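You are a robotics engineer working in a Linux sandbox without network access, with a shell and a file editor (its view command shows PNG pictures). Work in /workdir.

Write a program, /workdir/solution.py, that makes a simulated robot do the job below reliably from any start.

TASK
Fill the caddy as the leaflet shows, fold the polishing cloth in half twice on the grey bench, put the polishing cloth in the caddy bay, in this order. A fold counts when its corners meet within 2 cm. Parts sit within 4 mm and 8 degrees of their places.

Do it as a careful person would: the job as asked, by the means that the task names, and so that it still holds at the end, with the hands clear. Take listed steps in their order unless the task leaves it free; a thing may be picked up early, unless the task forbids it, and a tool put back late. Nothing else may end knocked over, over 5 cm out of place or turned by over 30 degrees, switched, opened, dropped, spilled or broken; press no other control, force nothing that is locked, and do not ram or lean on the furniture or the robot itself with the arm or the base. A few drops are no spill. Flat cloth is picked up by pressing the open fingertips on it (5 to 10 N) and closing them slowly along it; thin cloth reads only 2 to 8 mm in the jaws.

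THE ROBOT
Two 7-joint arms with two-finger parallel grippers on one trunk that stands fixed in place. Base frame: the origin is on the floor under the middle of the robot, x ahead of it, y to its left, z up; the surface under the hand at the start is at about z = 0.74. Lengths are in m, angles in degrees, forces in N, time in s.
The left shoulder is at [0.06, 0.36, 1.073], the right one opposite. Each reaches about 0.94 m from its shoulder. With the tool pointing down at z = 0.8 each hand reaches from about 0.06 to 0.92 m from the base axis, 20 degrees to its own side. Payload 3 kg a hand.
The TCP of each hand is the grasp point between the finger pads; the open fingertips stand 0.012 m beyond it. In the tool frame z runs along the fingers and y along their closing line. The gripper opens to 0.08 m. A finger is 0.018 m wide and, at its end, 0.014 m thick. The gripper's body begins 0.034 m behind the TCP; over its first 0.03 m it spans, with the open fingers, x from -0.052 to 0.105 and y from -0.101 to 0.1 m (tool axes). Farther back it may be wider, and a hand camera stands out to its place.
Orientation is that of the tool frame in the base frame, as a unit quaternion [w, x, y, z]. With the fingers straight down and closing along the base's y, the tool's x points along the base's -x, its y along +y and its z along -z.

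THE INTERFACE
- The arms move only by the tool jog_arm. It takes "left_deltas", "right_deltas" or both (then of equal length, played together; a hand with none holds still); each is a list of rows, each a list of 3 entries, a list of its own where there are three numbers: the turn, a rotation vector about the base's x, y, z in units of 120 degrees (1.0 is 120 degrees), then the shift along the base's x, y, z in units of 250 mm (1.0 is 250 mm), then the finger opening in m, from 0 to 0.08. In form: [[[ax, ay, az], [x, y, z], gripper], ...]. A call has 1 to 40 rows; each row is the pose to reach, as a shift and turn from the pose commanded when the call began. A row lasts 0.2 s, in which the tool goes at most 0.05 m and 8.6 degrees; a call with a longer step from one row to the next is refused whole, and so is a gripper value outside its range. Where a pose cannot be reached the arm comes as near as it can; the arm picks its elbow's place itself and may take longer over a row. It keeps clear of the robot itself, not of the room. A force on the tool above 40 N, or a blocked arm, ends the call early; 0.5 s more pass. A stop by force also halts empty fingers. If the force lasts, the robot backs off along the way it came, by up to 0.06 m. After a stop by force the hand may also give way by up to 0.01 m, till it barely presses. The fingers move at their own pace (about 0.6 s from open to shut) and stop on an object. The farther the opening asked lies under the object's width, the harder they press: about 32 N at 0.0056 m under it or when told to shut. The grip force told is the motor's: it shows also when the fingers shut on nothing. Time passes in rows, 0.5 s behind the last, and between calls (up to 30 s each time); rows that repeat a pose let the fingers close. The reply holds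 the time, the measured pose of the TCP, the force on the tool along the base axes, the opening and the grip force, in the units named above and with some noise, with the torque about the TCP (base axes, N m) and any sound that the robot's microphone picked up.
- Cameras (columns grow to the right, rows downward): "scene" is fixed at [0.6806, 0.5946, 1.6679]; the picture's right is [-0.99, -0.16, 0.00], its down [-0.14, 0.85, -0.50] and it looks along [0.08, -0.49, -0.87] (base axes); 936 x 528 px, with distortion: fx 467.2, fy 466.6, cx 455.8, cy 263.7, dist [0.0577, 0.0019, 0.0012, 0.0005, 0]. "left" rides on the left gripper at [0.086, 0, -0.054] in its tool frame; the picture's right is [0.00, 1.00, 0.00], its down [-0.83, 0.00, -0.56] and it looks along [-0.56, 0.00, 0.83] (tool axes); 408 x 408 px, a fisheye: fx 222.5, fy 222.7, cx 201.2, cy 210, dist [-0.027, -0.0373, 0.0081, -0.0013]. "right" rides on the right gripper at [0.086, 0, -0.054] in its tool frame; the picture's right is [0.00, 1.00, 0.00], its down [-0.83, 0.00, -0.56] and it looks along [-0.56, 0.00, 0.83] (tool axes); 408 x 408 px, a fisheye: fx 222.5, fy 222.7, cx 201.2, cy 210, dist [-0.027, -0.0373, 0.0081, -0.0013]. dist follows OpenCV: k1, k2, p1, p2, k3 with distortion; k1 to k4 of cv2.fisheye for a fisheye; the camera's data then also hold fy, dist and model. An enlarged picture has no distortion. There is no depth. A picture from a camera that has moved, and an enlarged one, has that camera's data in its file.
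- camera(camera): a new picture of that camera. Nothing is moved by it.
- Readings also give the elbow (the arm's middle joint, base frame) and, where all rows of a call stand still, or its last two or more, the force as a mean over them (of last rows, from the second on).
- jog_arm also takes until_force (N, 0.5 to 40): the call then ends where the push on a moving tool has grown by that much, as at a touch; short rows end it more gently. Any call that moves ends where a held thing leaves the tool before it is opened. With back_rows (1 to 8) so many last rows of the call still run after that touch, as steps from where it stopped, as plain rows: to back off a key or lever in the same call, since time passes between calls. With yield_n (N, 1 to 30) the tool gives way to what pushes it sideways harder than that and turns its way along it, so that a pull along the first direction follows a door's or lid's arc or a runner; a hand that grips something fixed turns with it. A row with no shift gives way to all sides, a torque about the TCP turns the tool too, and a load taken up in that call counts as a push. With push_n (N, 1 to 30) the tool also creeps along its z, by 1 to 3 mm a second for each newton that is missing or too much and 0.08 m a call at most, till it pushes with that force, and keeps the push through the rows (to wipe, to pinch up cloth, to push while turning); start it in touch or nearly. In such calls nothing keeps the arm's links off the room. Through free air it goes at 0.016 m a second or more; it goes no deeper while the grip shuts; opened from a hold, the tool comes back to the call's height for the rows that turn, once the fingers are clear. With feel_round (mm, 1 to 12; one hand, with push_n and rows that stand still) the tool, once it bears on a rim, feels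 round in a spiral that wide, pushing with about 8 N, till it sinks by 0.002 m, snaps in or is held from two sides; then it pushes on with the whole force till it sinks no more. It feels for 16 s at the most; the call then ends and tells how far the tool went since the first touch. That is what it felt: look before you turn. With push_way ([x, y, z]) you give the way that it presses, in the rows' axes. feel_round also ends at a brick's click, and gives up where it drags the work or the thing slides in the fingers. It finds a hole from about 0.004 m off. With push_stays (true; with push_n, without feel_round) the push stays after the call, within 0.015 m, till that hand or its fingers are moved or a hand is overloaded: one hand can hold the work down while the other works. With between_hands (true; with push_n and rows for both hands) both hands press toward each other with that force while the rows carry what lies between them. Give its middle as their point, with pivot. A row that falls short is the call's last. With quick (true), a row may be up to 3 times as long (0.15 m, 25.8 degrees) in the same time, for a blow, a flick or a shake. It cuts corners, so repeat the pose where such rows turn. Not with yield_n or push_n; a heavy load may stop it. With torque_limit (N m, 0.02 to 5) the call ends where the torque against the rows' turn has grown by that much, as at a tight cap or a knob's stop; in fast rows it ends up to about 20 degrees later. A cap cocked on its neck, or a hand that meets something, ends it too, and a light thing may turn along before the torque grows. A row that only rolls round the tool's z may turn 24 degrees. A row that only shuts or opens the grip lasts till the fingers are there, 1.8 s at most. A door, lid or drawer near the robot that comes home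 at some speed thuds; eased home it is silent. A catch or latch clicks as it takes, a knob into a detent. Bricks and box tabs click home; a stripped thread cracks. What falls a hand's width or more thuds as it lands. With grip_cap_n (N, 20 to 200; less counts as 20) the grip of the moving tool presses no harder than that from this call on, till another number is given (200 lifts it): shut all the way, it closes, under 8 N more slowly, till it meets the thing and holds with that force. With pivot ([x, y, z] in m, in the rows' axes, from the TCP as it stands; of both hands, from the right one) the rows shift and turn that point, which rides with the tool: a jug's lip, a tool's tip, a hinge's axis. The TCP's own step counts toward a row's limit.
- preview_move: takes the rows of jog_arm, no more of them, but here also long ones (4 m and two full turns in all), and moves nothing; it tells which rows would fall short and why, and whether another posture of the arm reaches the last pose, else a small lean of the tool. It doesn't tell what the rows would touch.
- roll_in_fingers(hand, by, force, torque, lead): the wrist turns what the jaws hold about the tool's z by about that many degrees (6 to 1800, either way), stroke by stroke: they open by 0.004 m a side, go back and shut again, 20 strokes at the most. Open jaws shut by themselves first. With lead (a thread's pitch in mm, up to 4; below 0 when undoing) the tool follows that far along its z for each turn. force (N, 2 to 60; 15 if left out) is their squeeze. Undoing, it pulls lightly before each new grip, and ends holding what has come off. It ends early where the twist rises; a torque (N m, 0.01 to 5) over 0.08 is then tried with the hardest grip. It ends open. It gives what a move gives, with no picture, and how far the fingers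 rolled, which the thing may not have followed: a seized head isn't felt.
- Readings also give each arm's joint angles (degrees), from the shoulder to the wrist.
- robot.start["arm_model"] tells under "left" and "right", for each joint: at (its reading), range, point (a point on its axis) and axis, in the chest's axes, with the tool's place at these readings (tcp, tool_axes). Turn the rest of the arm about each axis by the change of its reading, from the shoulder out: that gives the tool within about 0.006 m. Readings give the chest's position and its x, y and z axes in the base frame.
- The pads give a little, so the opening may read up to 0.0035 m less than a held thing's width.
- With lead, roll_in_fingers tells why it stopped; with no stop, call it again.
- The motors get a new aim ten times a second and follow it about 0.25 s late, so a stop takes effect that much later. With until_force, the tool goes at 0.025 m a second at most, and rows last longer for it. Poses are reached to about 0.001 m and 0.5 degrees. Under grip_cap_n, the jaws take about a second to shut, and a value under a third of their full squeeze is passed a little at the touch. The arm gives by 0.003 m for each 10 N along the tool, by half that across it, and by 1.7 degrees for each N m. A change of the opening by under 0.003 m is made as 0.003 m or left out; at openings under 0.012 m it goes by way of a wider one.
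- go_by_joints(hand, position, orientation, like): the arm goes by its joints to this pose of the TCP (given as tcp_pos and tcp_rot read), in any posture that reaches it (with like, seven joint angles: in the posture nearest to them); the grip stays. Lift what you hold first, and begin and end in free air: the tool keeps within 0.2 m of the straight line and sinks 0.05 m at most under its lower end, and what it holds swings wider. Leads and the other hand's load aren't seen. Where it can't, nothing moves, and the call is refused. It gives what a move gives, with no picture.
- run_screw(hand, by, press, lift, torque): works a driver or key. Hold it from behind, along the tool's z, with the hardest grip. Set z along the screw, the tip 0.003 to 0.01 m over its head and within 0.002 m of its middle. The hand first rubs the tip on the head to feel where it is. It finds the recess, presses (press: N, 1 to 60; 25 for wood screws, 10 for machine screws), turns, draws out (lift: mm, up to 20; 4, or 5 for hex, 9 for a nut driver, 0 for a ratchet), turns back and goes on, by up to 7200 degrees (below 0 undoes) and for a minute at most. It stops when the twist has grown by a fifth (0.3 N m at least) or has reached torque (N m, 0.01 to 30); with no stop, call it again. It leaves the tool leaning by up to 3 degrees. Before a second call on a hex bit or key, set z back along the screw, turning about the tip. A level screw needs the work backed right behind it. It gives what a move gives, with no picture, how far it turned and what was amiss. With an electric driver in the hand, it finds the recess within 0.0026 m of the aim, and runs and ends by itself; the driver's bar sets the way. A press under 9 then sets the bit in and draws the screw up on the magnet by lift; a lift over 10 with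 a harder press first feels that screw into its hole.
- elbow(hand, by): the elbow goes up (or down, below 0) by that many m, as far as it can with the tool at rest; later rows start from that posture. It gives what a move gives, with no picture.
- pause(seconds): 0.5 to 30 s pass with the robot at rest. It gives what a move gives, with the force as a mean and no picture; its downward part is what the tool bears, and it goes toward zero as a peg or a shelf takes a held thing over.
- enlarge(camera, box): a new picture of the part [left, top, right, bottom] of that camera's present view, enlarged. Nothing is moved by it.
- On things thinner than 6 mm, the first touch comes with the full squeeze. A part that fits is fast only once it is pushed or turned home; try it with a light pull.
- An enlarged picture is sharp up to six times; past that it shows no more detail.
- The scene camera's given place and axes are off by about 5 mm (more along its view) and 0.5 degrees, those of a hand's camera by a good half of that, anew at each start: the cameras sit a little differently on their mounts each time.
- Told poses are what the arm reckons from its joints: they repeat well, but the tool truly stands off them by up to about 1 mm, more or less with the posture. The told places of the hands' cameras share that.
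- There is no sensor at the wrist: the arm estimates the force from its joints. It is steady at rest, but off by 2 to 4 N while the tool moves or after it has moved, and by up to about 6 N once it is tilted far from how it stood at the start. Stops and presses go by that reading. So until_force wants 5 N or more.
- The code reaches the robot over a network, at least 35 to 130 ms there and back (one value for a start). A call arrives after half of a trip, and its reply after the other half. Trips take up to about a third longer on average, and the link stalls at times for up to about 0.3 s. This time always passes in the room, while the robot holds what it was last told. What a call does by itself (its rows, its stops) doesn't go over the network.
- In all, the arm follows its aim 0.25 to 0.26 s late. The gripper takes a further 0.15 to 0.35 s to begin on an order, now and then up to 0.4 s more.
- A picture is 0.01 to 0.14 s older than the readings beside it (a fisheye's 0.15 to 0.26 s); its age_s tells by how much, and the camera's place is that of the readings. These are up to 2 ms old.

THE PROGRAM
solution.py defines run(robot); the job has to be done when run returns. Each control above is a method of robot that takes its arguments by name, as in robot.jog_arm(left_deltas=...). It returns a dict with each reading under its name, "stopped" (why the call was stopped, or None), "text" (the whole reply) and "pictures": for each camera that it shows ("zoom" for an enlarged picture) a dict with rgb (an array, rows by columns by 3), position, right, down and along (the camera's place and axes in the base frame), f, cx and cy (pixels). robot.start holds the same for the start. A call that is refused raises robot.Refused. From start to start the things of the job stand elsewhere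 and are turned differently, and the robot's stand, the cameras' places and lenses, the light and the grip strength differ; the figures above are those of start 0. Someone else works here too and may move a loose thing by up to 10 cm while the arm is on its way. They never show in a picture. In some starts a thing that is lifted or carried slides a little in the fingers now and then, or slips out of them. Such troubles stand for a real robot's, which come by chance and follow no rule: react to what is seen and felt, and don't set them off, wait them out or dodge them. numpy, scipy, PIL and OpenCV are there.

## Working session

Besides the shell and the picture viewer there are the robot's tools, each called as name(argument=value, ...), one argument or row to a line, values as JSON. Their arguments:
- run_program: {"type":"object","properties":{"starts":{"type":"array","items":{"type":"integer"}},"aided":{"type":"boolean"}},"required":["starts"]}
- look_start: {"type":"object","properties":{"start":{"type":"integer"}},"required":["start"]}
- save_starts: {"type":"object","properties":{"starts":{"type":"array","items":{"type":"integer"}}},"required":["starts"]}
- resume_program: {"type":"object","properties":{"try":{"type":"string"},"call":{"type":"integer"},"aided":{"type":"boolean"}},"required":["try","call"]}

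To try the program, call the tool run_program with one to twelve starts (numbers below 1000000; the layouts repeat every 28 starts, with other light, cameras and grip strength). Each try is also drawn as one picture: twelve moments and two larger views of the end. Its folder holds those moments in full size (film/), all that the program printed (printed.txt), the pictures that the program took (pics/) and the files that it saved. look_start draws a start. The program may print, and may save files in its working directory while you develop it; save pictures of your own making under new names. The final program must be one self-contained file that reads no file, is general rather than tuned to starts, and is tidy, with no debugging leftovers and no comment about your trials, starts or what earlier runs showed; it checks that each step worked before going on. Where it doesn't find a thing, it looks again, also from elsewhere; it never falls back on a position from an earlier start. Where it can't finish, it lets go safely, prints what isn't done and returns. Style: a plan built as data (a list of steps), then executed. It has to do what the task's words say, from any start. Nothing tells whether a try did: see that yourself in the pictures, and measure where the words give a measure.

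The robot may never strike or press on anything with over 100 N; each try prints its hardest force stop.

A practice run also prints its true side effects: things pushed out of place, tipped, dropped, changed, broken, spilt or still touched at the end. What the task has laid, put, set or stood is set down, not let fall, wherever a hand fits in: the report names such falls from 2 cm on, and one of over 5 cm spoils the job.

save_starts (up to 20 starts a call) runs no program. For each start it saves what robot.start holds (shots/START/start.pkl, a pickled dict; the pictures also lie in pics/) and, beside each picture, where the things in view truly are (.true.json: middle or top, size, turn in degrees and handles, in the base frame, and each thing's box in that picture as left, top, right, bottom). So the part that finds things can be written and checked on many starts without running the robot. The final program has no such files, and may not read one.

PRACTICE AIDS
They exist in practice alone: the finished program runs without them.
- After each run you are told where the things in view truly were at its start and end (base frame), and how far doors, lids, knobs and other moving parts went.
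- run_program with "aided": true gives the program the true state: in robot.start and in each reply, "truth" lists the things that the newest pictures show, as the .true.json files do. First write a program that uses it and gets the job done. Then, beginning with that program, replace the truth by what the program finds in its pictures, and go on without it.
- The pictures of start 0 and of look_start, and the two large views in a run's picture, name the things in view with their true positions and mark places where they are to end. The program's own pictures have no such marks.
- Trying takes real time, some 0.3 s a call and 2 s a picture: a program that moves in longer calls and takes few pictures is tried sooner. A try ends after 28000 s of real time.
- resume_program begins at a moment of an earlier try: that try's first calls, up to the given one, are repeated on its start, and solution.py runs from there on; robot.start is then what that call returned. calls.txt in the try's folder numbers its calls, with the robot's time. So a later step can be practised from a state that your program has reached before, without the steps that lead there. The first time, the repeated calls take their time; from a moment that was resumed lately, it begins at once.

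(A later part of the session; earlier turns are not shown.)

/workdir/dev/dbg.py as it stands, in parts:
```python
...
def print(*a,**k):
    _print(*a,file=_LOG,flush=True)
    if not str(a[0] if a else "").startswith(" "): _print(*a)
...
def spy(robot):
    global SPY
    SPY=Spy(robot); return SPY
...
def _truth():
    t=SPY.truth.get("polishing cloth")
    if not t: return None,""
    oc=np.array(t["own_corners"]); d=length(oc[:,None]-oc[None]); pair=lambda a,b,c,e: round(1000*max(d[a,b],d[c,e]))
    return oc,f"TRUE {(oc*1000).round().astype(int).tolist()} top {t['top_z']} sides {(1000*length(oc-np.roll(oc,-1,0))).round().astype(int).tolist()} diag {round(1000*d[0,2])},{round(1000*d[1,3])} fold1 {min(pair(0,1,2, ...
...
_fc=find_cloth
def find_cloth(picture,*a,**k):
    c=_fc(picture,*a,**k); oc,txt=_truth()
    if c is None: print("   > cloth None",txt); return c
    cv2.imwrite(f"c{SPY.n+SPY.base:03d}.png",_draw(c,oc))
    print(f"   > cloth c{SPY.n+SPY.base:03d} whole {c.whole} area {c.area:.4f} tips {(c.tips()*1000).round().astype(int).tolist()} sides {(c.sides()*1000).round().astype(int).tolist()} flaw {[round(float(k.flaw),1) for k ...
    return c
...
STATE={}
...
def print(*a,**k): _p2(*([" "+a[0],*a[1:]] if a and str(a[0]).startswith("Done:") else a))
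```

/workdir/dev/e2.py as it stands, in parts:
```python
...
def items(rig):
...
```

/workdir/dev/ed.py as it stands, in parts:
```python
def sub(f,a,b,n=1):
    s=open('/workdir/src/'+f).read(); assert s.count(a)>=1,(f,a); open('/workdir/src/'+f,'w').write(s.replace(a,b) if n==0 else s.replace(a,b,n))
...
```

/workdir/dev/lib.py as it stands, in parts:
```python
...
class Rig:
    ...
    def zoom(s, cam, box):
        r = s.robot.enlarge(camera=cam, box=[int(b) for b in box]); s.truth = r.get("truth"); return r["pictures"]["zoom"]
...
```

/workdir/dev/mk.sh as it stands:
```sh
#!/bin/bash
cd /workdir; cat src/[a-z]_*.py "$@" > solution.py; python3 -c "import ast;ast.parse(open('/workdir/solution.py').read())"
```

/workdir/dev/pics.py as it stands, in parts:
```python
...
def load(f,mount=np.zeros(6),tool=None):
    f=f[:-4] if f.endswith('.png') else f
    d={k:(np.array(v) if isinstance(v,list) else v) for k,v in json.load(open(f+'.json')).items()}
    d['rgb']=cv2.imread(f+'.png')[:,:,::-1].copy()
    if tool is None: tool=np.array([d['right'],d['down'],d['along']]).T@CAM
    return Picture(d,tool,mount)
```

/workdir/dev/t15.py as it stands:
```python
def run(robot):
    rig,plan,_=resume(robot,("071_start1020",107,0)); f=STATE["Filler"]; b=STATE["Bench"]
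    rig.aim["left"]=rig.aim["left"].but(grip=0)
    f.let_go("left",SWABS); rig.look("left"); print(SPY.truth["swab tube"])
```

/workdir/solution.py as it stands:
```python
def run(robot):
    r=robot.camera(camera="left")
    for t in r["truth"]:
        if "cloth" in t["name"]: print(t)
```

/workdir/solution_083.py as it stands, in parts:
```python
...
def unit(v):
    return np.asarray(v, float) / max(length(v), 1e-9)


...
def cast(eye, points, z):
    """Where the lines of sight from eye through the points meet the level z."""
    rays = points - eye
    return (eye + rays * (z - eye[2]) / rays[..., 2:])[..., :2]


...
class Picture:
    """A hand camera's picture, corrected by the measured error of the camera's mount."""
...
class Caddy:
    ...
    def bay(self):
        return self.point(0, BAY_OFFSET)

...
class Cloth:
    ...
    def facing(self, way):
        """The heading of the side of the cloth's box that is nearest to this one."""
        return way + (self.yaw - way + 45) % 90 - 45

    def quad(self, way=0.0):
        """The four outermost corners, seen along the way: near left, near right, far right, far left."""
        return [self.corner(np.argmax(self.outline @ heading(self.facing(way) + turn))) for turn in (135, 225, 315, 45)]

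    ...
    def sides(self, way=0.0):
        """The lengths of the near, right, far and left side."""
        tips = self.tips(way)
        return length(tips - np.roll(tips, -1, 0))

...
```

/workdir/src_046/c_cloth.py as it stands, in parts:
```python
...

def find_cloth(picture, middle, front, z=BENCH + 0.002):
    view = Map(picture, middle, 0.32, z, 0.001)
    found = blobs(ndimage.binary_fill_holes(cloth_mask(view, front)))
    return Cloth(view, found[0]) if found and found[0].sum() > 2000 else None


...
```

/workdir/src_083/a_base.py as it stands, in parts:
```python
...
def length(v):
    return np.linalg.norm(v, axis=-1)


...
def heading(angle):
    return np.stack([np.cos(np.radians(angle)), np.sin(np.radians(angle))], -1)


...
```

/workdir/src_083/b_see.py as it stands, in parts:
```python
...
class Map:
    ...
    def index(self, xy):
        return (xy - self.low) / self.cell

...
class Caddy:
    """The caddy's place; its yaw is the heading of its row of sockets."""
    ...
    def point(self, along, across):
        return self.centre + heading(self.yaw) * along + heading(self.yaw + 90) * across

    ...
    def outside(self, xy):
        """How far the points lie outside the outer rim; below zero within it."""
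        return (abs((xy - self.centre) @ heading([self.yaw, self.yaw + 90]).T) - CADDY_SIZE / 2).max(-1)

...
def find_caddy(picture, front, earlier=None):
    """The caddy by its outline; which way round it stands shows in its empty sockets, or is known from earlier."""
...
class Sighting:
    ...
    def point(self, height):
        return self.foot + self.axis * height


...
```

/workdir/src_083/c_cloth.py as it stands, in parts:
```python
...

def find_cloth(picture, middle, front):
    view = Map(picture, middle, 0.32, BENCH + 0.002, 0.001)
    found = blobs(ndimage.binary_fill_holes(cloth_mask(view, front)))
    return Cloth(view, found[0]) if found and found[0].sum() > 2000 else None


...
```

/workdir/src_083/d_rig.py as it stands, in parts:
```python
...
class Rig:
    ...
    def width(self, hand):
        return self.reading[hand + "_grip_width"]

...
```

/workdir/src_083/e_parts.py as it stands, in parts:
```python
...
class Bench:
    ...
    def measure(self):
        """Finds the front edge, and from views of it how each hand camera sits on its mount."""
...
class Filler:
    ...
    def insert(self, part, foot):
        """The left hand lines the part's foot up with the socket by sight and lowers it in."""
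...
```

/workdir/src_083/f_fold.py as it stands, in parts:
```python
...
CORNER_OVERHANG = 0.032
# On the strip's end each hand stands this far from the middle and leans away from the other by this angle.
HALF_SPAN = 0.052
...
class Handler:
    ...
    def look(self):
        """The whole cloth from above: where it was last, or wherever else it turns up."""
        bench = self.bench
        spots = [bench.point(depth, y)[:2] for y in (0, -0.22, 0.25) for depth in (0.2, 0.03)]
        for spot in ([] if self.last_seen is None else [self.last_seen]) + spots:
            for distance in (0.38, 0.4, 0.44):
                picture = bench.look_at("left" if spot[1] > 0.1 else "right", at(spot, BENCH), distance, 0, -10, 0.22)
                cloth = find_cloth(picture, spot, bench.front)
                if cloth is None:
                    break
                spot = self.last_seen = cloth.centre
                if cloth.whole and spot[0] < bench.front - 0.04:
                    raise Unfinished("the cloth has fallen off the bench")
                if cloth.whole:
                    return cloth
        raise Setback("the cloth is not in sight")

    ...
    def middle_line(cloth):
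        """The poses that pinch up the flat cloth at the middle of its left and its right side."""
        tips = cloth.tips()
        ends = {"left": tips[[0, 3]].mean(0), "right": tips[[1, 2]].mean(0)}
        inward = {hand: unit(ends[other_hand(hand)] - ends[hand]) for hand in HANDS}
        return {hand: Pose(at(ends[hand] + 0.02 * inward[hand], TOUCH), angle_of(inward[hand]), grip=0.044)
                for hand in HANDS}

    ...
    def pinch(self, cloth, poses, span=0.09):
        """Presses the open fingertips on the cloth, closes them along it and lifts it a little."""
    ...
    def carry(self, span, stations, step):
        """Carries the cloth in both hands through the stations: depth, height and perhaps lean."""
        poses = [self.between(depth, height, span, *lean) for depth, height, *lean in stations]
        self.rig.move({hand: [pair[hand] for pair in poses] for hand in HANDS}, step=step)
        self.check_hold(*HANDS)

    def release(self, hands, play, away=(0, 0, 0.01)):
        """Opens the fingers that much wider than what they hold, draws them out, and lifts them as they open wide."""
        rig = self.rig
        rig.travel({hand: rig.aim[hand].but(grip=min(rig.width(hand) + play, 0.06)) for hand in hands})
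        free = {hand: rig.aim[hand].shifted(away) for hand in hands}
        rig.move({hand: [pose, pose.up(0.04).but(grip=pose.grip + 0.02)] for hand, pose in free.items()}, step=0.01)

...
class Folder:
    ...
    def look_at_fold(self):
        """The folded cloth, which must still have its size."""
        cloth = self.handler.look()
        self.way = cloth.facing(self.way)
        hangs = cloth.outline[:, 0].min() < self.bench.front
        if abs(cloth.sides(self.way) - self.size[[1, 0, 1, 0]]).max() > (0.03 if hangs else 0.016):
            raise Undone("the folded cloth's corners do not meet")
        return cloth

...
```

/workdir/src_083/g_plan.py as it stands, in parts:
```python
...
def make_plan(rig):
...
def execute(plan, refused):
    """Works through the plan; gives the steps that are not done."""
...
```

View /tmp/m.png

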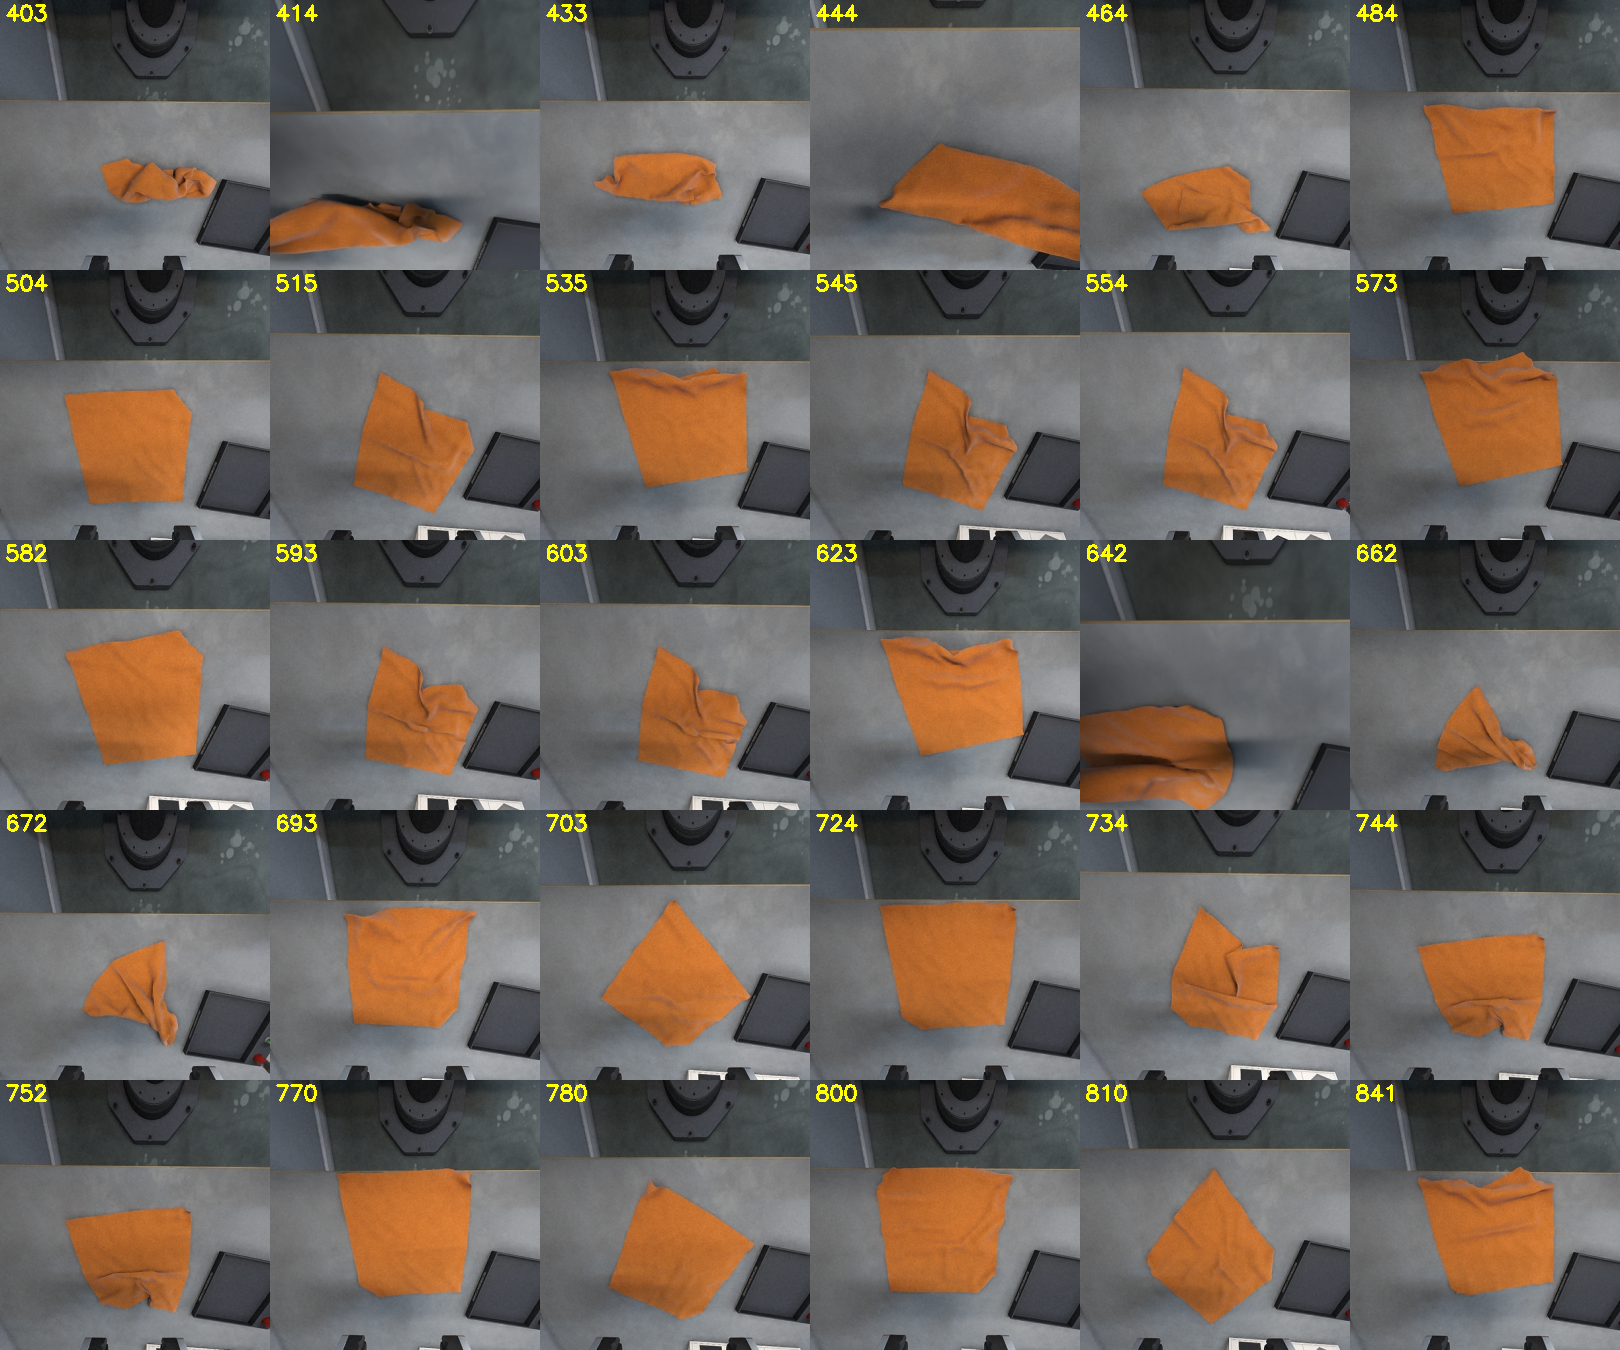

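```bash
cd /workdir; cat dev/t8.py; sed -n 80,140p dev/dbg.py; cat dev/ed.py; grep -n "enlarge" runs/083_start1051/calls.txt | sed -n 20,50p | tr '\n' ';'; ls runs/083_start1051/pics | grep zoom.png | sed -n 20,50p | tr '\n' ' '
```

```text
SPREADING_ROUNDS=20
def run(robot):
    """parts, spread, then a deliberate mess (kind by the layout), then the rest"""
    rig=Rig(spy(robot)); plan=make_plan(rig); h=STATE["Handler"]; sp=STATE["Spreader"]
    T={t["name"]:t for t in robot.start["truth"]}; kind=KINDS[round(T["swab tube"]["centre"][0]*1000)]
    execute(plan[:{1:6,2:8}.get(kind,5)],robot.Refused); print("KIND",kind)
    if kind in (0,3,4):
        c=h.look(); t=c.tips()
        pose={0:Pose(at(c.centre+[0,-0.11],TOUCH),90,grip=0.044),3:edge_pinch(t[1],unit(t[0]-t[1]),unit(t[2]-t[1])),4:Pose(at(c.centre,TOUCH),90,grip=0.05)}[kind]
        h.pinch(c,{"right":pose}); h.put_down()
    if kind==5:
        c=h.look(); t=c.tips()
        h.pinch(c,{"right":edge_pinch(t[1],unit(t[0]-t[1]),unit(t[2]-t[1])),"left":edge_pinch(t[3],unit(t[2]-t[3]),unit(t[0]-t[3]))}); sp.lay_out(True)
    sp.rounds=0
    left=execute(plan[4:7],robot.Refused); print("left",[s.task for s in left]); print(_truth()[1][-40:],"calls",SPY.n,"rounds",sp.rounds)
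KINDS={717:0,630:1,721:2,703:3,775:4,731:5}
    cls.__init__=g
for _c in (Rig,Bench,Filler,Handler,Spreader,Folder): _keep(_c)
def save_state():
    b,r,f=STATE["Bench"],STATE["Rig"],STATE["Folder"]
    d=dict(front=b.front,mount=dict(r.mount),caddy=b.caddy and (b.caddy.centre,b.caddy.yaw),aim={h:vars(p) for h,p in r.aim.items()},t=r.reading["t"],
           last_seen=STATE["Handler"].last_seen,way=f.way,size=f.size,heap=b.heap,standing={p.name:v for p,v in b.standing.items()},seated=[p.name for p in b.seated])
    STATE.setdefault("all",{})[SPY.n+SPY.base]=d; _pickle.dump(STATE["all"],open("state.pkl","wb"))
def restore(d,call):
    b,r=STATE["Bench"],STATE["Rig"]; SPY.base=call
    b.front=d["front"]; r.mount=d["mount"]; b.caddy=d["caddy"] and Caddy(*d["caddy"]); r.aim={h:Pose(**v) for h,v in d["aim"].items()}; b.heap=d["heap"]
    b.standing={p:d["standing"][p.name] for p in PARTS if p.name in d["standing"]}; b.seated={p for p in PARTS if p.name in d.get("seated",[q.name for q in PARTS])}
    STATE["Handler"].last_seen=d["last_seen"]; STATE["Folder"].way=d["way"]; STATE["Folder"].size=d["size"]
def resume(robot,*points):
    """points: (run, call, first step); the one whose pose fits is taken"""
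    rig=Rig(spy(robot)); plan=make_plan(rig); opts=[]
    for name,call,step in points:
        S=_pickle.load(open(f"/workdir/runs/{name}/state.pkl","rb")); d=S[min(S,key=lambda c:abs(c-call))]
        opts.append((sum(length(d["aim"][h]["p"]-rig.aim[h].p) for h in HANDS),call,step,d,name))
    miss,call,step,d,name=min(opts,key=lambda o:o[0]); here=rig.aim; restore(d,call)
    import json
    SPY.start=dict(SPY.start,pictures={h:dict({k:(np.array(v) if isinstance(v,list) else v) for k,v in json.load(open(f"/workdir/runs/{name}/pics/000_{h}.json")).items()},rgb=np.zeros((408,408,3))) for h in HANDS})
    if miss>0.005: print("POSE DIFFERS",miss); rig.aim={h:p.but(grip=max(0.002,rig.width(h))) for h,p in here.items()}
    return rig,plan,step
_trace(Spreader,"spread","peel","slide","take_up","square_up","fetch","take_next_corner","lay_out")
_trace(Folder,"fold_once","fold_again","crease","stow","smooth","settle"); _trace(Handler,"scoop","put_down"); _trace(Filler,"seat","draw_caddy","insert","take_lying","move_clear","roll_out")
_p2=print
def print(*a,**k): _p2(*([" "+a[0],*a[1:]] if a and str(a[0]).startswith("Done:") else a))
def sub(f,a,b,n=1):
    s=open('/workdir/src/'+f).read(); assert s.count(a)>=1,(f,a); open('/workdir/src/'+f,'w').write(s.replace(a,b) if n==0 else s.replace(a,b,n))
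def between(f,a,b,new):
    s=open('/workdir/src/'+f).read(); i=s.index(a); j=s.index(b,i) if b else len(s); open('/workdir/src/'+f,'w').write(s[:i]+new+s[j:])
337:337 551.8 s enlarge;341:341 555.6 s enlarge;357:357 591.2 s enlarge;367:367 607.3 s enlarge;370:370 610.2 s enlarge;373:373 614.0 s enlarge;376:376 618.6 s enlarge;385:385 639.6 s enlarge;396:396 657.0 s enlarge;415:415 692.1 s enlarge;434:434 736.5 s enlarge;453:453 773.7 s enlarge;463:463 789.5 s enlarge;482:482 830.6 s enlarge;492:492 846.9 s enlarge;501:501 859.5 s enlarge;519:519 900.3 s enlarge;528:528 912.9 s enlarge;538:538 929.2 s enlarge;548:548 944.4 s enlarge;567:567 985.3 s enlarge;577:577 1001.5 s enlarge;580:580 1004.2 s enlarge;583:583 1007.3 s enlarge;586:586 1011.5 s enlarge;605:605 1047.3 s enlarge;615:615 1062.7 s enlarge;635:635 1106.5 s enlarge;645:645 1122.4 s enlarge;665:665 1161.1 s enlarge;675:675 1177.2 s enlarge;382_zoom.png 386_zoom.png 403_zoom.png 414_zoom.png 417_zoom.png 420_zoom.png 423_zoom.png 433_zoom.png 444_zoom.png 464_zoom.png 484_zoom.png 504_zoom.png 515_zoom.png 535_zoom.png 545_zoom.png 554_zoom.png 573_zoom.png 582_zoom.png 593_zoom.png 603_zoom.png 623_zoom.png 633_zoom.png 636_zoom.png 639_zoom.png 642_zoom.png 662_zoom.png 672_zoom.png 693_zoom.png 703_zoom.png 724_zoom.png 734_zoom.png 
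```

```bash
cd /workdir; python3 - <<'E'
import sys; sys.path.insert(0,'dev')
from ed import *
import glob
f=[x.split('/')[-1] for x in glob.glob('src/*.py') if 'def find_cloth' in open(x).read()][0]
sub(f,'''def find_cloth(picture, middle, front):
    view = Map(picture, middle, 0.32, BENCH + 0.002, 0.001)''','''def find_cloth(picture, middle, front, z=BENCH + 0.002):
    view = Map(picture, middle, 0.32, z, 0.001)''')
sub('f_fold.py','''                cloth = find_cloth(picture, spot, bench.front)
                if cloth is None:''','''                level = PACKET_LEVEL if bench.caddy.outside(spot) < 0 else BENCH + 0.002
                cloth = find_cloth(picture, spot, bench.front, level)
                if cloth is None:''')
sub('f_fold.py','''# On the strip's end each hand''','''# The mean height of the packet's outline when it lies in the bay.
PACKET_LEVEL = CADDY_FLOOR + 0.01
# On the strip's end each hand''')
E
cat > dev/t14.py <<'E'
def wake(robot,name,call):
    import json
    rig=Rig(spy(robot)); plan=make_plan(rig); SPY.base=call
    SPY.start=dict(SPY.start,pictures={h:dict({k:(np.array(v) if isinstance(v,list) else v) for k,v in json.load(open(f"/workdir/runs/{name}/pics/000_{h}.json")).items()},rgb=np.zeros((408,408,3))) for h in HANDS})
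    for h in HANDS: rig.aim[h]=rig.aim[h].but(grip=max(0.01,rig.width(h)))
    b=STATE["Bench"]
    try: b.front,rig.mount,c=_pickle.load(open(f"/tmp/{name}.pkl","rb")); b.caddy=Caddy(*c)
    except FileNotFoundError:
        b.measure(); b.caddy=Caddy(np.array([0.813,0.252]),-10.0); b.seated=set(PARTS); b.find_caddy()
        _pickle.dump((b.front,rig.mount,(b.caddy.centre,b.caddy.yaw)),open("cal.pkl","wb"))
    b.seated=set(PARTS)
    return rig,plan
def run(robot):
    rig,plan=wake(robot,"083_start1051",453); h=STATE["Handler"]; b=STATE["Bench"]
    cloth=h.look(); print("flat",_truth()[1])
    box=cv2.boxPoints(cv2.minAreaRect((1000*cloth.outline).astype(np.float32)))/1000
    tips=np.array([box[np.argmax(box@heading(a))] for a in (135,225,315,45)]); t=cloth.tips(); t[0]=t[1]+t[3]-t[2]; print(tips,t)
    cloth.tips=lambda: t
    poses=h.middle_line(cloth); h.pinch(cloth,poses); span=length(poses["left"].p-poses["right"].p)
    h.carry(span,[(cloth.centre[0]-b.front,0.18),(-0.023,0.18)],0.03)
    robot.pause(seconds=1.5); rig.look("left"); rig.look("right"); print("hang",_truth()[1])
    h.carry(span,[(-0.023,0.045)],0.03); end=0.177
    h.carry(span,[(0.007,0.03),(0.077,0.025),(end-0.03,0.025),(end,0.032,-25)],0.02)
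    h.release(HANDS,0.01,(0.025,0,0.008)); h.last_seen=b.point(end-0.065,h.lane)[:2]
    h.look(); print("fold",_truth()[1])
E
dev/mk.sh dev/dbg.py dev/t14.py
```

```text
(no output)
```

resume_program(
  try="083_start1051",
  call=453,
  aided=true,
)

```text
start 1051: the program ran to its end; ended at 875 s after 61 calls; force stops 0; side effects: none; picture: runs/085_start1051/film.png
truly, at the start (base frame, m): care caddy middle [0.854, 0.251, 0.752], turned -9.0 degrees; pocket spray middle [0.738, -0.225, 0.789], turned -90.0 degrees; swab tube middle [0.831, -0.225, 0.776], turned -90.0 degrees; dusting brush middle [0.627, -0.216, 0.781], turned -68.0 degrees; polishing cloth middle [0.739, 0.04, 0.754], its own corners [[0.771, 0.109, 0.741], [0.704, 0.051, 0.741], [0.688, -0.073, 0.741], [0.853, 0.072, 0.741]], 28% lying open; grey bench top [0.938, 0.125, 0.74], turned -90.0 degrees; caddy bay top [0.85, 0.223, 0.744], turned -9.0 degrees
truly, at the end (base frame, m): care caddy middle [0.813, 0.252, 0.752], turned -10.0 degrees; pocket spray middle [0.766, 0.36, 0.793], turned -35.0 degrees; swab tube middle [0.834, 0.346, 0.78], turned -6.0 degrees; dusting brush middle [0.898, 0.337, 0.785], turned 7.0 degrees; polishing cloth middle [0.648, -0.078, 0.744], its own corners [[0.577, -0.227, 0.748], [0.575, 0.061, 0.741], [0.603, 0.08, 0.741], [0.576, -0.216, 0.741]], 51% lying open; grey bench top [0.938, 0.125, 0.74], turned -90.0 degrees; caddy bay top [0.808, 0.224, 0.744], turned -10.0 degrees
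flat TRUE [[594, -246, 746], [627, 5, 742], [868, 62, 753], [882, -227, 752]] top 0.753 sides [253, 248, 289, 289] diag 412,345 fold1 289 worst 412
[[ 0.5741597   0.04797061]
 [ 0.5894567  -0.25277174]
 [ 0.89414805 -0.23727383]
 [ 0.87885106  0.06346851]] [[ 0.57965397  0.04272574]
 [ 0.59130511 -0.25433157]
 [ 0.88841368 -0.23377513]
 [ 0.87676255  0.06328218]]
hang TRUE [[510, -228, 777], [527, 46, 788], [533, 77, 799], [528, -214, 780]] top 0.923 sides [275, 33, 292, 23] diag 307,260 fold1 33 worst 307
fold TRUE [[577, -227, 748], [575, 61, 741], [603, 80, 741], [576, -216, 741]] top 0.763 sides [288, 34, 297, 13] diag 308,277 fold1 34 worst 308
```

```bash
cd /workdir/runs/085_start1051; ls . pics | tr '\n' ' '; cp cal.pkl /tmp/083_start1051.pkl; grep -v "^  #" log.txt | tail -12 | cut -c1-220; python3 - <<'E'
import cv2,glob,numpy as np
fs=sorted(glob.glob('c[0-9]*.png'))+sorted(glob.glob('pics/*.png'))[-4:-1]
ims=[cv2.resize(cv2.imread(f),(440,440)) for f in fs]
ims+= [np.zeros_like(ims[0])]*(-len(ims)%3)
cv2.imwrite('/tmp/m.png',np.vstack([np.hstack(ims[i:i+3]) for i in range(0,len(ims),3)])); print(fs)
E
```

```text
.: c492.png c513.png cal.pkl calls.txt film film.png log.txt pics printed.txt solution.py  pics: 507_zoom.json 507_zoom.png 509_right.json 509_right.png 511_right.json 511_right.png 513_right.json 513_right.png 516_right.json 516_right.png 518_right.json 518_right.png 522_right.json 522_right.png 528_left.json 528_left.png 530_left.json 530_left.png 533_left.json 533_left.png 535_left.json 535_left.png 539_left.json 539_left.png 544_left.json 544_left.png 548_zoom.json 548_zoom.png 551_left.json 551_left.png 558_left.json 558_left.png 559_right.json 559_right.png 570_zoom.json 570_zoom.png flat TRUE [[594, -246, 746], [627, 5, 742], [868, 62, 753],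 [882, -227, 752]] top 0.753 sides [253, 248, 289, 289] diag 412,345 fold1 289 worst 412
[[ 0.5741597   0.04797061]
 [ 0.5894567  -0.25277174]
 [ 0.89414805 -0.23727383]
 [ 0.87885106  0.06346851]] [[ 0.57965397  0.04272574]
 [ 0.59130511 -0.25433157]
 [ 0.88841368 -0.23377513]
 [ 0.87676255  0.06328218]]
hang TRUE [[510, -228, 777], [527, 46, 788], [533, 77, 799], [528, -214, 780]] top 0.923 sides [275, 33, 292, 23] diag 307,260 fold1 33 worst 307
   > cloth c513 whole True area 0.0469 tips [[574, 58], [575, -235], [724, -231], [727, 78]] sides [293, 149, 310, 155] flaw [1.9, 1.1, 0.7, 1.0] skew -22
         TRUE [[577, -227, 748], [575, 61, 741], [603, 80, 741], [576, -216, 741]] top 0.763 sides [288, 34, 297, 13] diag 308,277 fold1 34 worst 308
fold TRUE [[577, -227, 748], [575, 61, 741], [603, 80, 741], [576, -216, 741]] top 0.763 sides [288, 34, 297, 13] diag 308,277 fold1 34 worst 308
['c492.png', 'c513.png', 'pics/551_left.png', 'pics/558_left.png', 'pics/559_right.png']
```

View /tmp/m.png

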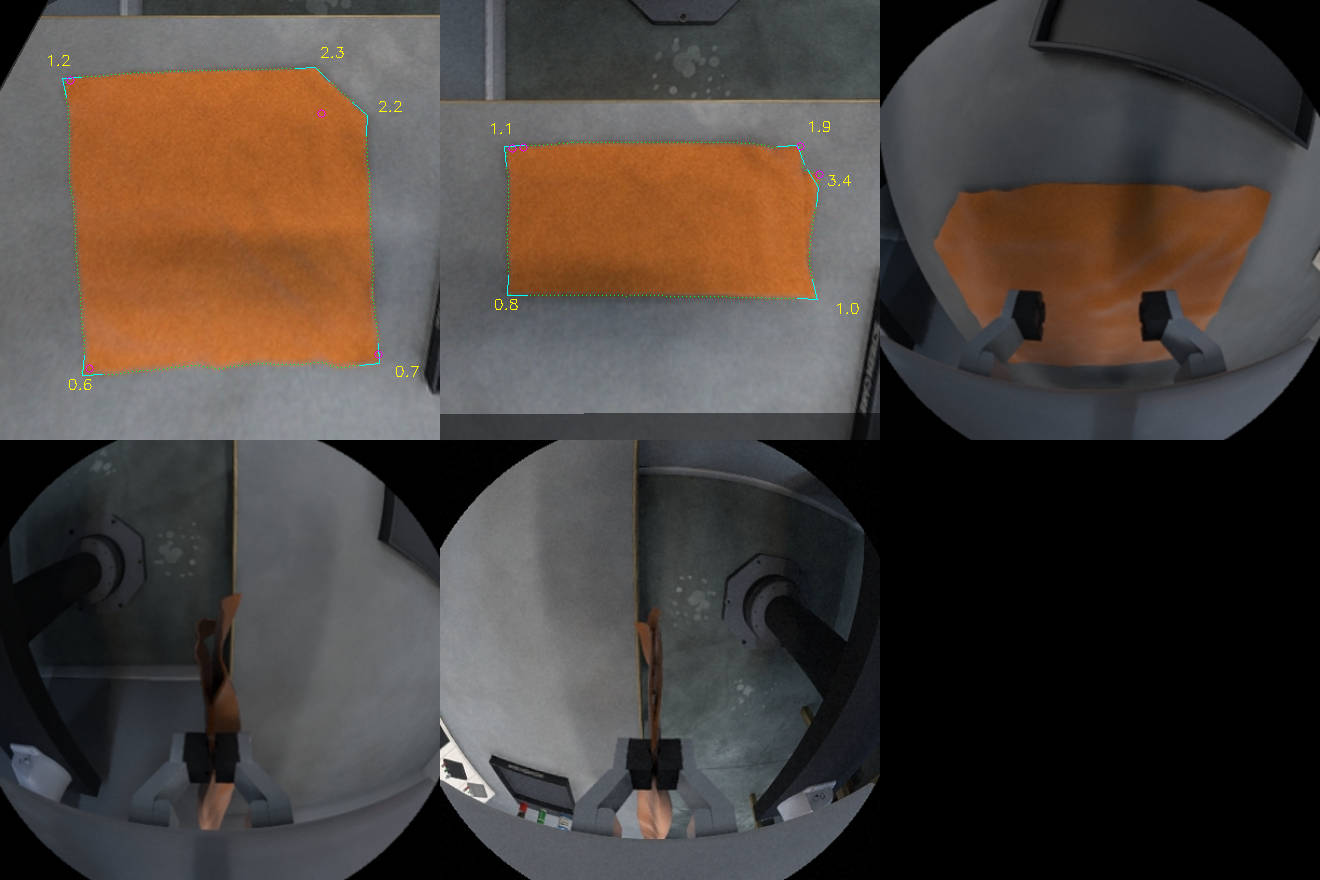

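```bash
cd /workdir; cat > /tmp/chk3.py <<'E'
import sys,json,glob,cv2,numpy as np
sys.path.insert(0,'/workdir')
import solution_083 as S
def pic(f):
    d=json.load(open(f[:-3]+"json")); d={k:(np.array(v) if k in("position","right","down","along") else v) for k,v in d.items()}
    d["rgb"]=cv2.imread(f)[...,::-1]
    axes=np.array([d["right"],d["down"],d["along"]])
    p=S.Picture(d,np.eye(3),np.zeros(6)); p.tool=(np.linalg.inv(S.CAMERA_AXES)@axes).T
    return p
for run in sorted(glob.glob("/workdir/runs/0[78][03]_*")):
    if run[-13:-10] not in("070","080","083"): continue
    out=[]
    for f in sorted(glob.glob(run+"/pics/*zoom.png")):
        d=json.load(open(f[:-3]+"json"))
        if d["position"][2]<1.05: continue
        p=pic(f)
        mid=S.cast(p.eye,(p.eye+p.tool@S.unit([-0.36,0,0.93]))[None],0.74)[0]
        c=S.find_cloth(p,mid,0.0)
        if c is None: continue
        if c.area>0.055: out.append(f"{c.area/0.0841:.2f}/{max(k.flaw for k in c.quad()):.1f}/{c.skew*1000:.0f}")
        elif out: break
        else: out_pre=1
    print(run[-4:]," ".join(out[:9]))
E
time python3 /tmp/chk3.py
```

```text
1012 1.03/0.9/21 1.05/0.9/2 1.05/1.0/3
1013 1.01/0.9/17 1.03/0.9/-3 1.03/0.9/-1
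1014 1.01/1.3/14 1.04/1.3/3 1.04/1.2/3
1015 0.98/0.8/23 1.01/1.0/3 1.00/1.0/4
1016 1.02/1.0/17 1.04/0.9/-0 1.04/1.0/-1
1017 1.01/0.7/17 1.03/1.0/1 1.03/0.9/1
1018 1.01/1.2/15 1.03/1.2/3 1.03/1.2/3
1019 1.02/1.0/17 1.04/0.9/4 1.04/0.8/4
1020 1.02/1.3/18 1.04/0.8/7 1.04/0.8/7
1021 1.01/0.7/22 1.02/0.9/1 1.02/1.0/1
1022 1.00/0.9/20 1.02/1.0/3 1.02/0.8/2
1023 
1024 0.98/1.1/20 1.00/0.9/-0 1.00/0.9/1
1025 0.99/1.0/17 1.01/1.1/-1 1.02/0.9/-0
1026 1.05/0.8/19 1.06/0.8/-2 1.06/0.9/-2
1027 1.00/0.9/22 1.02/0.8/1 1.01/1.0/1
1028 1.03/1.3/14 1.05/1.1/5 1.05/1.1/5
1029 1.03/1.0/19 1.05/1.0/-1 1.05/1.0/-1
1030 1.01/1.2/18 1.04/1.1/5 1.04/1.0/5
1031 1.01/1.1/16 1.03/0.8/0 1.03/0.8/1
1032 1.02/1.0/16 1.03/0.8/0 1.03/0.9/-1
1033 0.99/1.3/15 1.02/1.3/0 1.02/1.2/1
1034 1.03/0.9/18 1.05/0.9/-1 1.05/0.9/-1
1035 1.06/0.9/21 1.07/1.1/2 1.07/1.1/2
1036 1.01/0.9/20 1.02/1.2/5 1.02/1.0/5
1037 1.02/1.4/17 1.03/1.2/2 1.03/1.2/4
1038 1.03/1.3/13 1.04/1.3/8 1.04/1.3/8
1039 1.01/1.3/14 1.03/1.2/5 1.03/1.2/6
1040 1.02/0.8/21 1.04/1.0/3 1.04/1.0/3
1041 1.00/1.1/18 1.01/0.9/-0 1.01/1.0/0
1042 1.03/1.6/14 1.05/1.4/3 1.05/1.4/3
1043 1.00/1.2/17 1.03/1.2/-3 1.03/1.2/-2
1044 1.03/1.6/14 1.06/1.5/3 1.06/1.6/4
1045 1.00/1.2/16 1.03/1.1/0 1.03/1.2/-1
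1046 1.04/0.9/20 1.06/0.8/3 1.06/0.8/3
1051 1.03/1.2/9 1.04/1.3/10
real	1m13.866s
user	1m11.716s
sys	0m2.960s
```

```bash
cd /workdir; python3 - <<'E'
s=open('dev/t14.py').read(); s=s[:s.index('def run(robot)')]
s+='''def run(robot):
    rig,plan=wake(robot,"083_start1051",333); h=STATE["Handler"]; b=STATE["Bench"]; f=STATE["Folder"]
    h.last_seen=b.caddy.bay; f.size=np.array([0.1492,0.1505]); f.way=b.caddy.yaw
    print("left",execute(plan[-2:],robot.Refused)); print(_truth()[1])
'''
open('dev/t15.py','w').write(s)
E
dev/mk.sh dev/dbg.py dev/t15.py
```

```text
(no output)
```

resume_program(
  try="083_start1051",
  call=333,
  aided=true,
)

```text
start 1051: the program ran to its end; ended at 567 s after 16 calls; force stops 0; side effects: none; picture: runs/086_start1051/film.png
truly, at the start (base frame, m): care caddy middle [0.854, 0.251, 0.752], turned -9.0 degrees; pocket spray middle [0.738, -0.225, 0.789], turned -90.0 degrees; swab tube middle [0.831, -0.225, 0.776], turned -90.0 degrees; dusting brush middle [0.627, -0.216, 0.781], turned -68.0 degrees; polishing cloth middle [0.739, 0.04, 0.754], its own corners [[0.771, 0.109, 0.741], [0.704, 0.051, 0.741], [0.688, -0.073, 0.741], [0.853, 0.072, 0.741]], 28% lying open; grey bench top [0.938, 0.125, 0.74], turned -90.0 degrees; caddy bay top [0.85, 0.223, 0.744], turned -9.0 degrees
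truly, at the end (base frame, m): care caddy middle [0.813, 0.252, 0.752], turned -10.0 degrees; pocket spray middle [0.766, 0.36, 0.793], turned -35.0 degrees; swab tube middle [0.834, 0.346, 0.78], turned -6.0 degrees; dusting brush middle [0.898, 0.337, 0.785], turned 7.0 degrees; polishing cloth middle [0.807, 0.22, 0.748], its own corners [[0.718, 0.171, 0.747], [0.727, 0.168, 0.748], [0.726, 0.169, 0.75], [0.729, 0.168, 0.745]], 26% lying open; grey bench top [0.938, 0.125, 0.74], turned -90.0 degrees; caddy bay top [0.808, 0.224, 0.744], turned -10.0 degrees; care caddy leaflet middle [1.14, 0.171, 0.873], turned -95.0 degrees
left []
TRUE [[718, 171, 747], [727, 168, 748], [726, 169, 750], [729, 168, 745]] top 0.766 sides [10, 2, 6, 12] diag 9,4 fold1 10 worst 12
```

```bash
cd /workdir; grep -v "^  #" runs/086_start1051/log.txt | cut -c1-220
```

```text
 == settle at call 333 real 0
   > find_caddy   -> {'centre': '[0.8117, 0.2536]', 'yaw': '-10.0000'} TRUE [0.813, 0.252, 0.752] -10.0
   > cloth c337 whole True area 0.0238 tips [[755, 315], [715, 173], [871, 135], [898, 287]] sides [148, 160, 155, 146] flaw [0.9, 0.8, 2.0, 1.8] skew -1
         TRUE [[718, 171, 747], [727, 168, 748], [726, 169, 750], [729, 168, 745]] top 0.766 sides [10, 2, 6, 12] diag 9,4 fold1 10 worst 12
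 Done: see that the cloth lies within the bay
 == smooth at call 337 real 6
   > cloth c339 whole True area 0.0238 tips [[754, 315], [715, 172], [872, 134], [898, 286]] sides [148, 162, 154, 146] flaw [1.1, 0.8, 2.1, 1.5] skew 0
         TRUE [[718, 171, 747], [727, 168, 748], [726, 169, 750], [729, 168, 745]] top 0.766 sides [10, 2, 6, 12] diag 9,4 fold1 10 worst 12
 == settle at call 344 real 26
   > find_caddy   -> {'centre': '[0.8117, 0.254]', 'yaw': '-10.0000'} TRUE [0.813, 0.252, 0.752] -10.0
   > cloth c349 whole True area 0.0238 tips [[754, 315], [715, 172], [871, 134], [897, 286]] sides [148, 161, 155, 146] flaw [1.3, 0.8, 2.2, 1.4] skew -0
         TRUE [[718, 171, 747], [727, 168, 748], [726, 169, 750], [729, 168, 745]] top 0.766 sides [10, 2, 6, 12] diag 9,4 fold1 10 worst 12
 Done: press its corners flat
left []
TRUE [[718, 171, 747], [727, 168, 748], [726, 169, 750], [729, 168, 745]] top 0.766 sides [10, 2, 6, 12] diag 9,4 fold1 10 worst 12
```

```bash
cd /workdir; python3 - <<'E'
import sys; sys.path.insert(0,'dev')
from ed import *
sub('f_fold.py','''        """The folded cloth, which must still have its size."""
        cloth = self.handler.look()
        self.way = cloth.facing(self.way)
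        hangs = cloth.outline[:, 0].min() < self.bench.front
        if abs(cloth.sides(self.way) - self.size[[1, 0, 1, 0]]).max() > (0.03 if hangs else 0.016):
''','''        """The folded cloth, which must still have its size; that shows less well over the edge and in the bay."""
        cloth = self.handler.look()
        self.way = cloth.facing(self.way)
        hangs, stowed = cloth.outline[:, 0].min() < self.bench.front, self.bench.caddy.outside(cloth.centre) < 0
        if abs(cloth.sides(self.way) - self.size[[1, 0, 1, 0]]).max() > (0.03 if hangs else 0.02 if stowed else 0.016):
''')
E
dev/mk.sh; awk 'length>120' solution.py; diff solution.py solution_083.py; python3 -m pyflakes solution.py 2>/dev/null
```

```text
705,706c705,706
< def find_cloth(picture, middle, front, z=BENCH + 0.002):
<     view = Map(picture, middle, 0.32, z, 0.001)
---
> def find_cloth(picture, middle, front):
>     view = Map(picture, middle, 0.32, BENCH + 0.002, 0.001)
1286,1287d1285
< # The mean height of the packet's outline when it lies in the bay.
< PACKET_LEVEL = CADDY_FLOOR + 0.01
1320,1321c1318
<                 level = PACKET_LEVEL if bench.caddy.outside(spot) < 0 else BENCH + 0.002
<                 cloth = find_cloth(picture, spot, bench.front, level)
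---
>                 cloth = find_cloth(picture, spot, bench.front)
1669c1666
<         """The folded cloth, which must still have its size; that shows less well over the edge and in the bay."""
---
>         """The folded cloth, which must still have its size."""
1672,1673c1669,1670
<         hangs, stowed = cloth.outline[:, 0].min() < self.bench.front, self.bench.caddy.outside(cloth.centre) < 0
<         if abs(cloth.sides(self.way) - self.size[[1, 0, 1, 0]]).max() > (0.03 if hangs else 0.02 if stowed else 0.016):
---
>         hangs = cloth.outline[:, 0].min() < self.bench.front
>         if abs(cloth.sides(self.way) - self.size[[1, 0, 1, 0]]).max() > (0.03 if hangs else 0.016):
```

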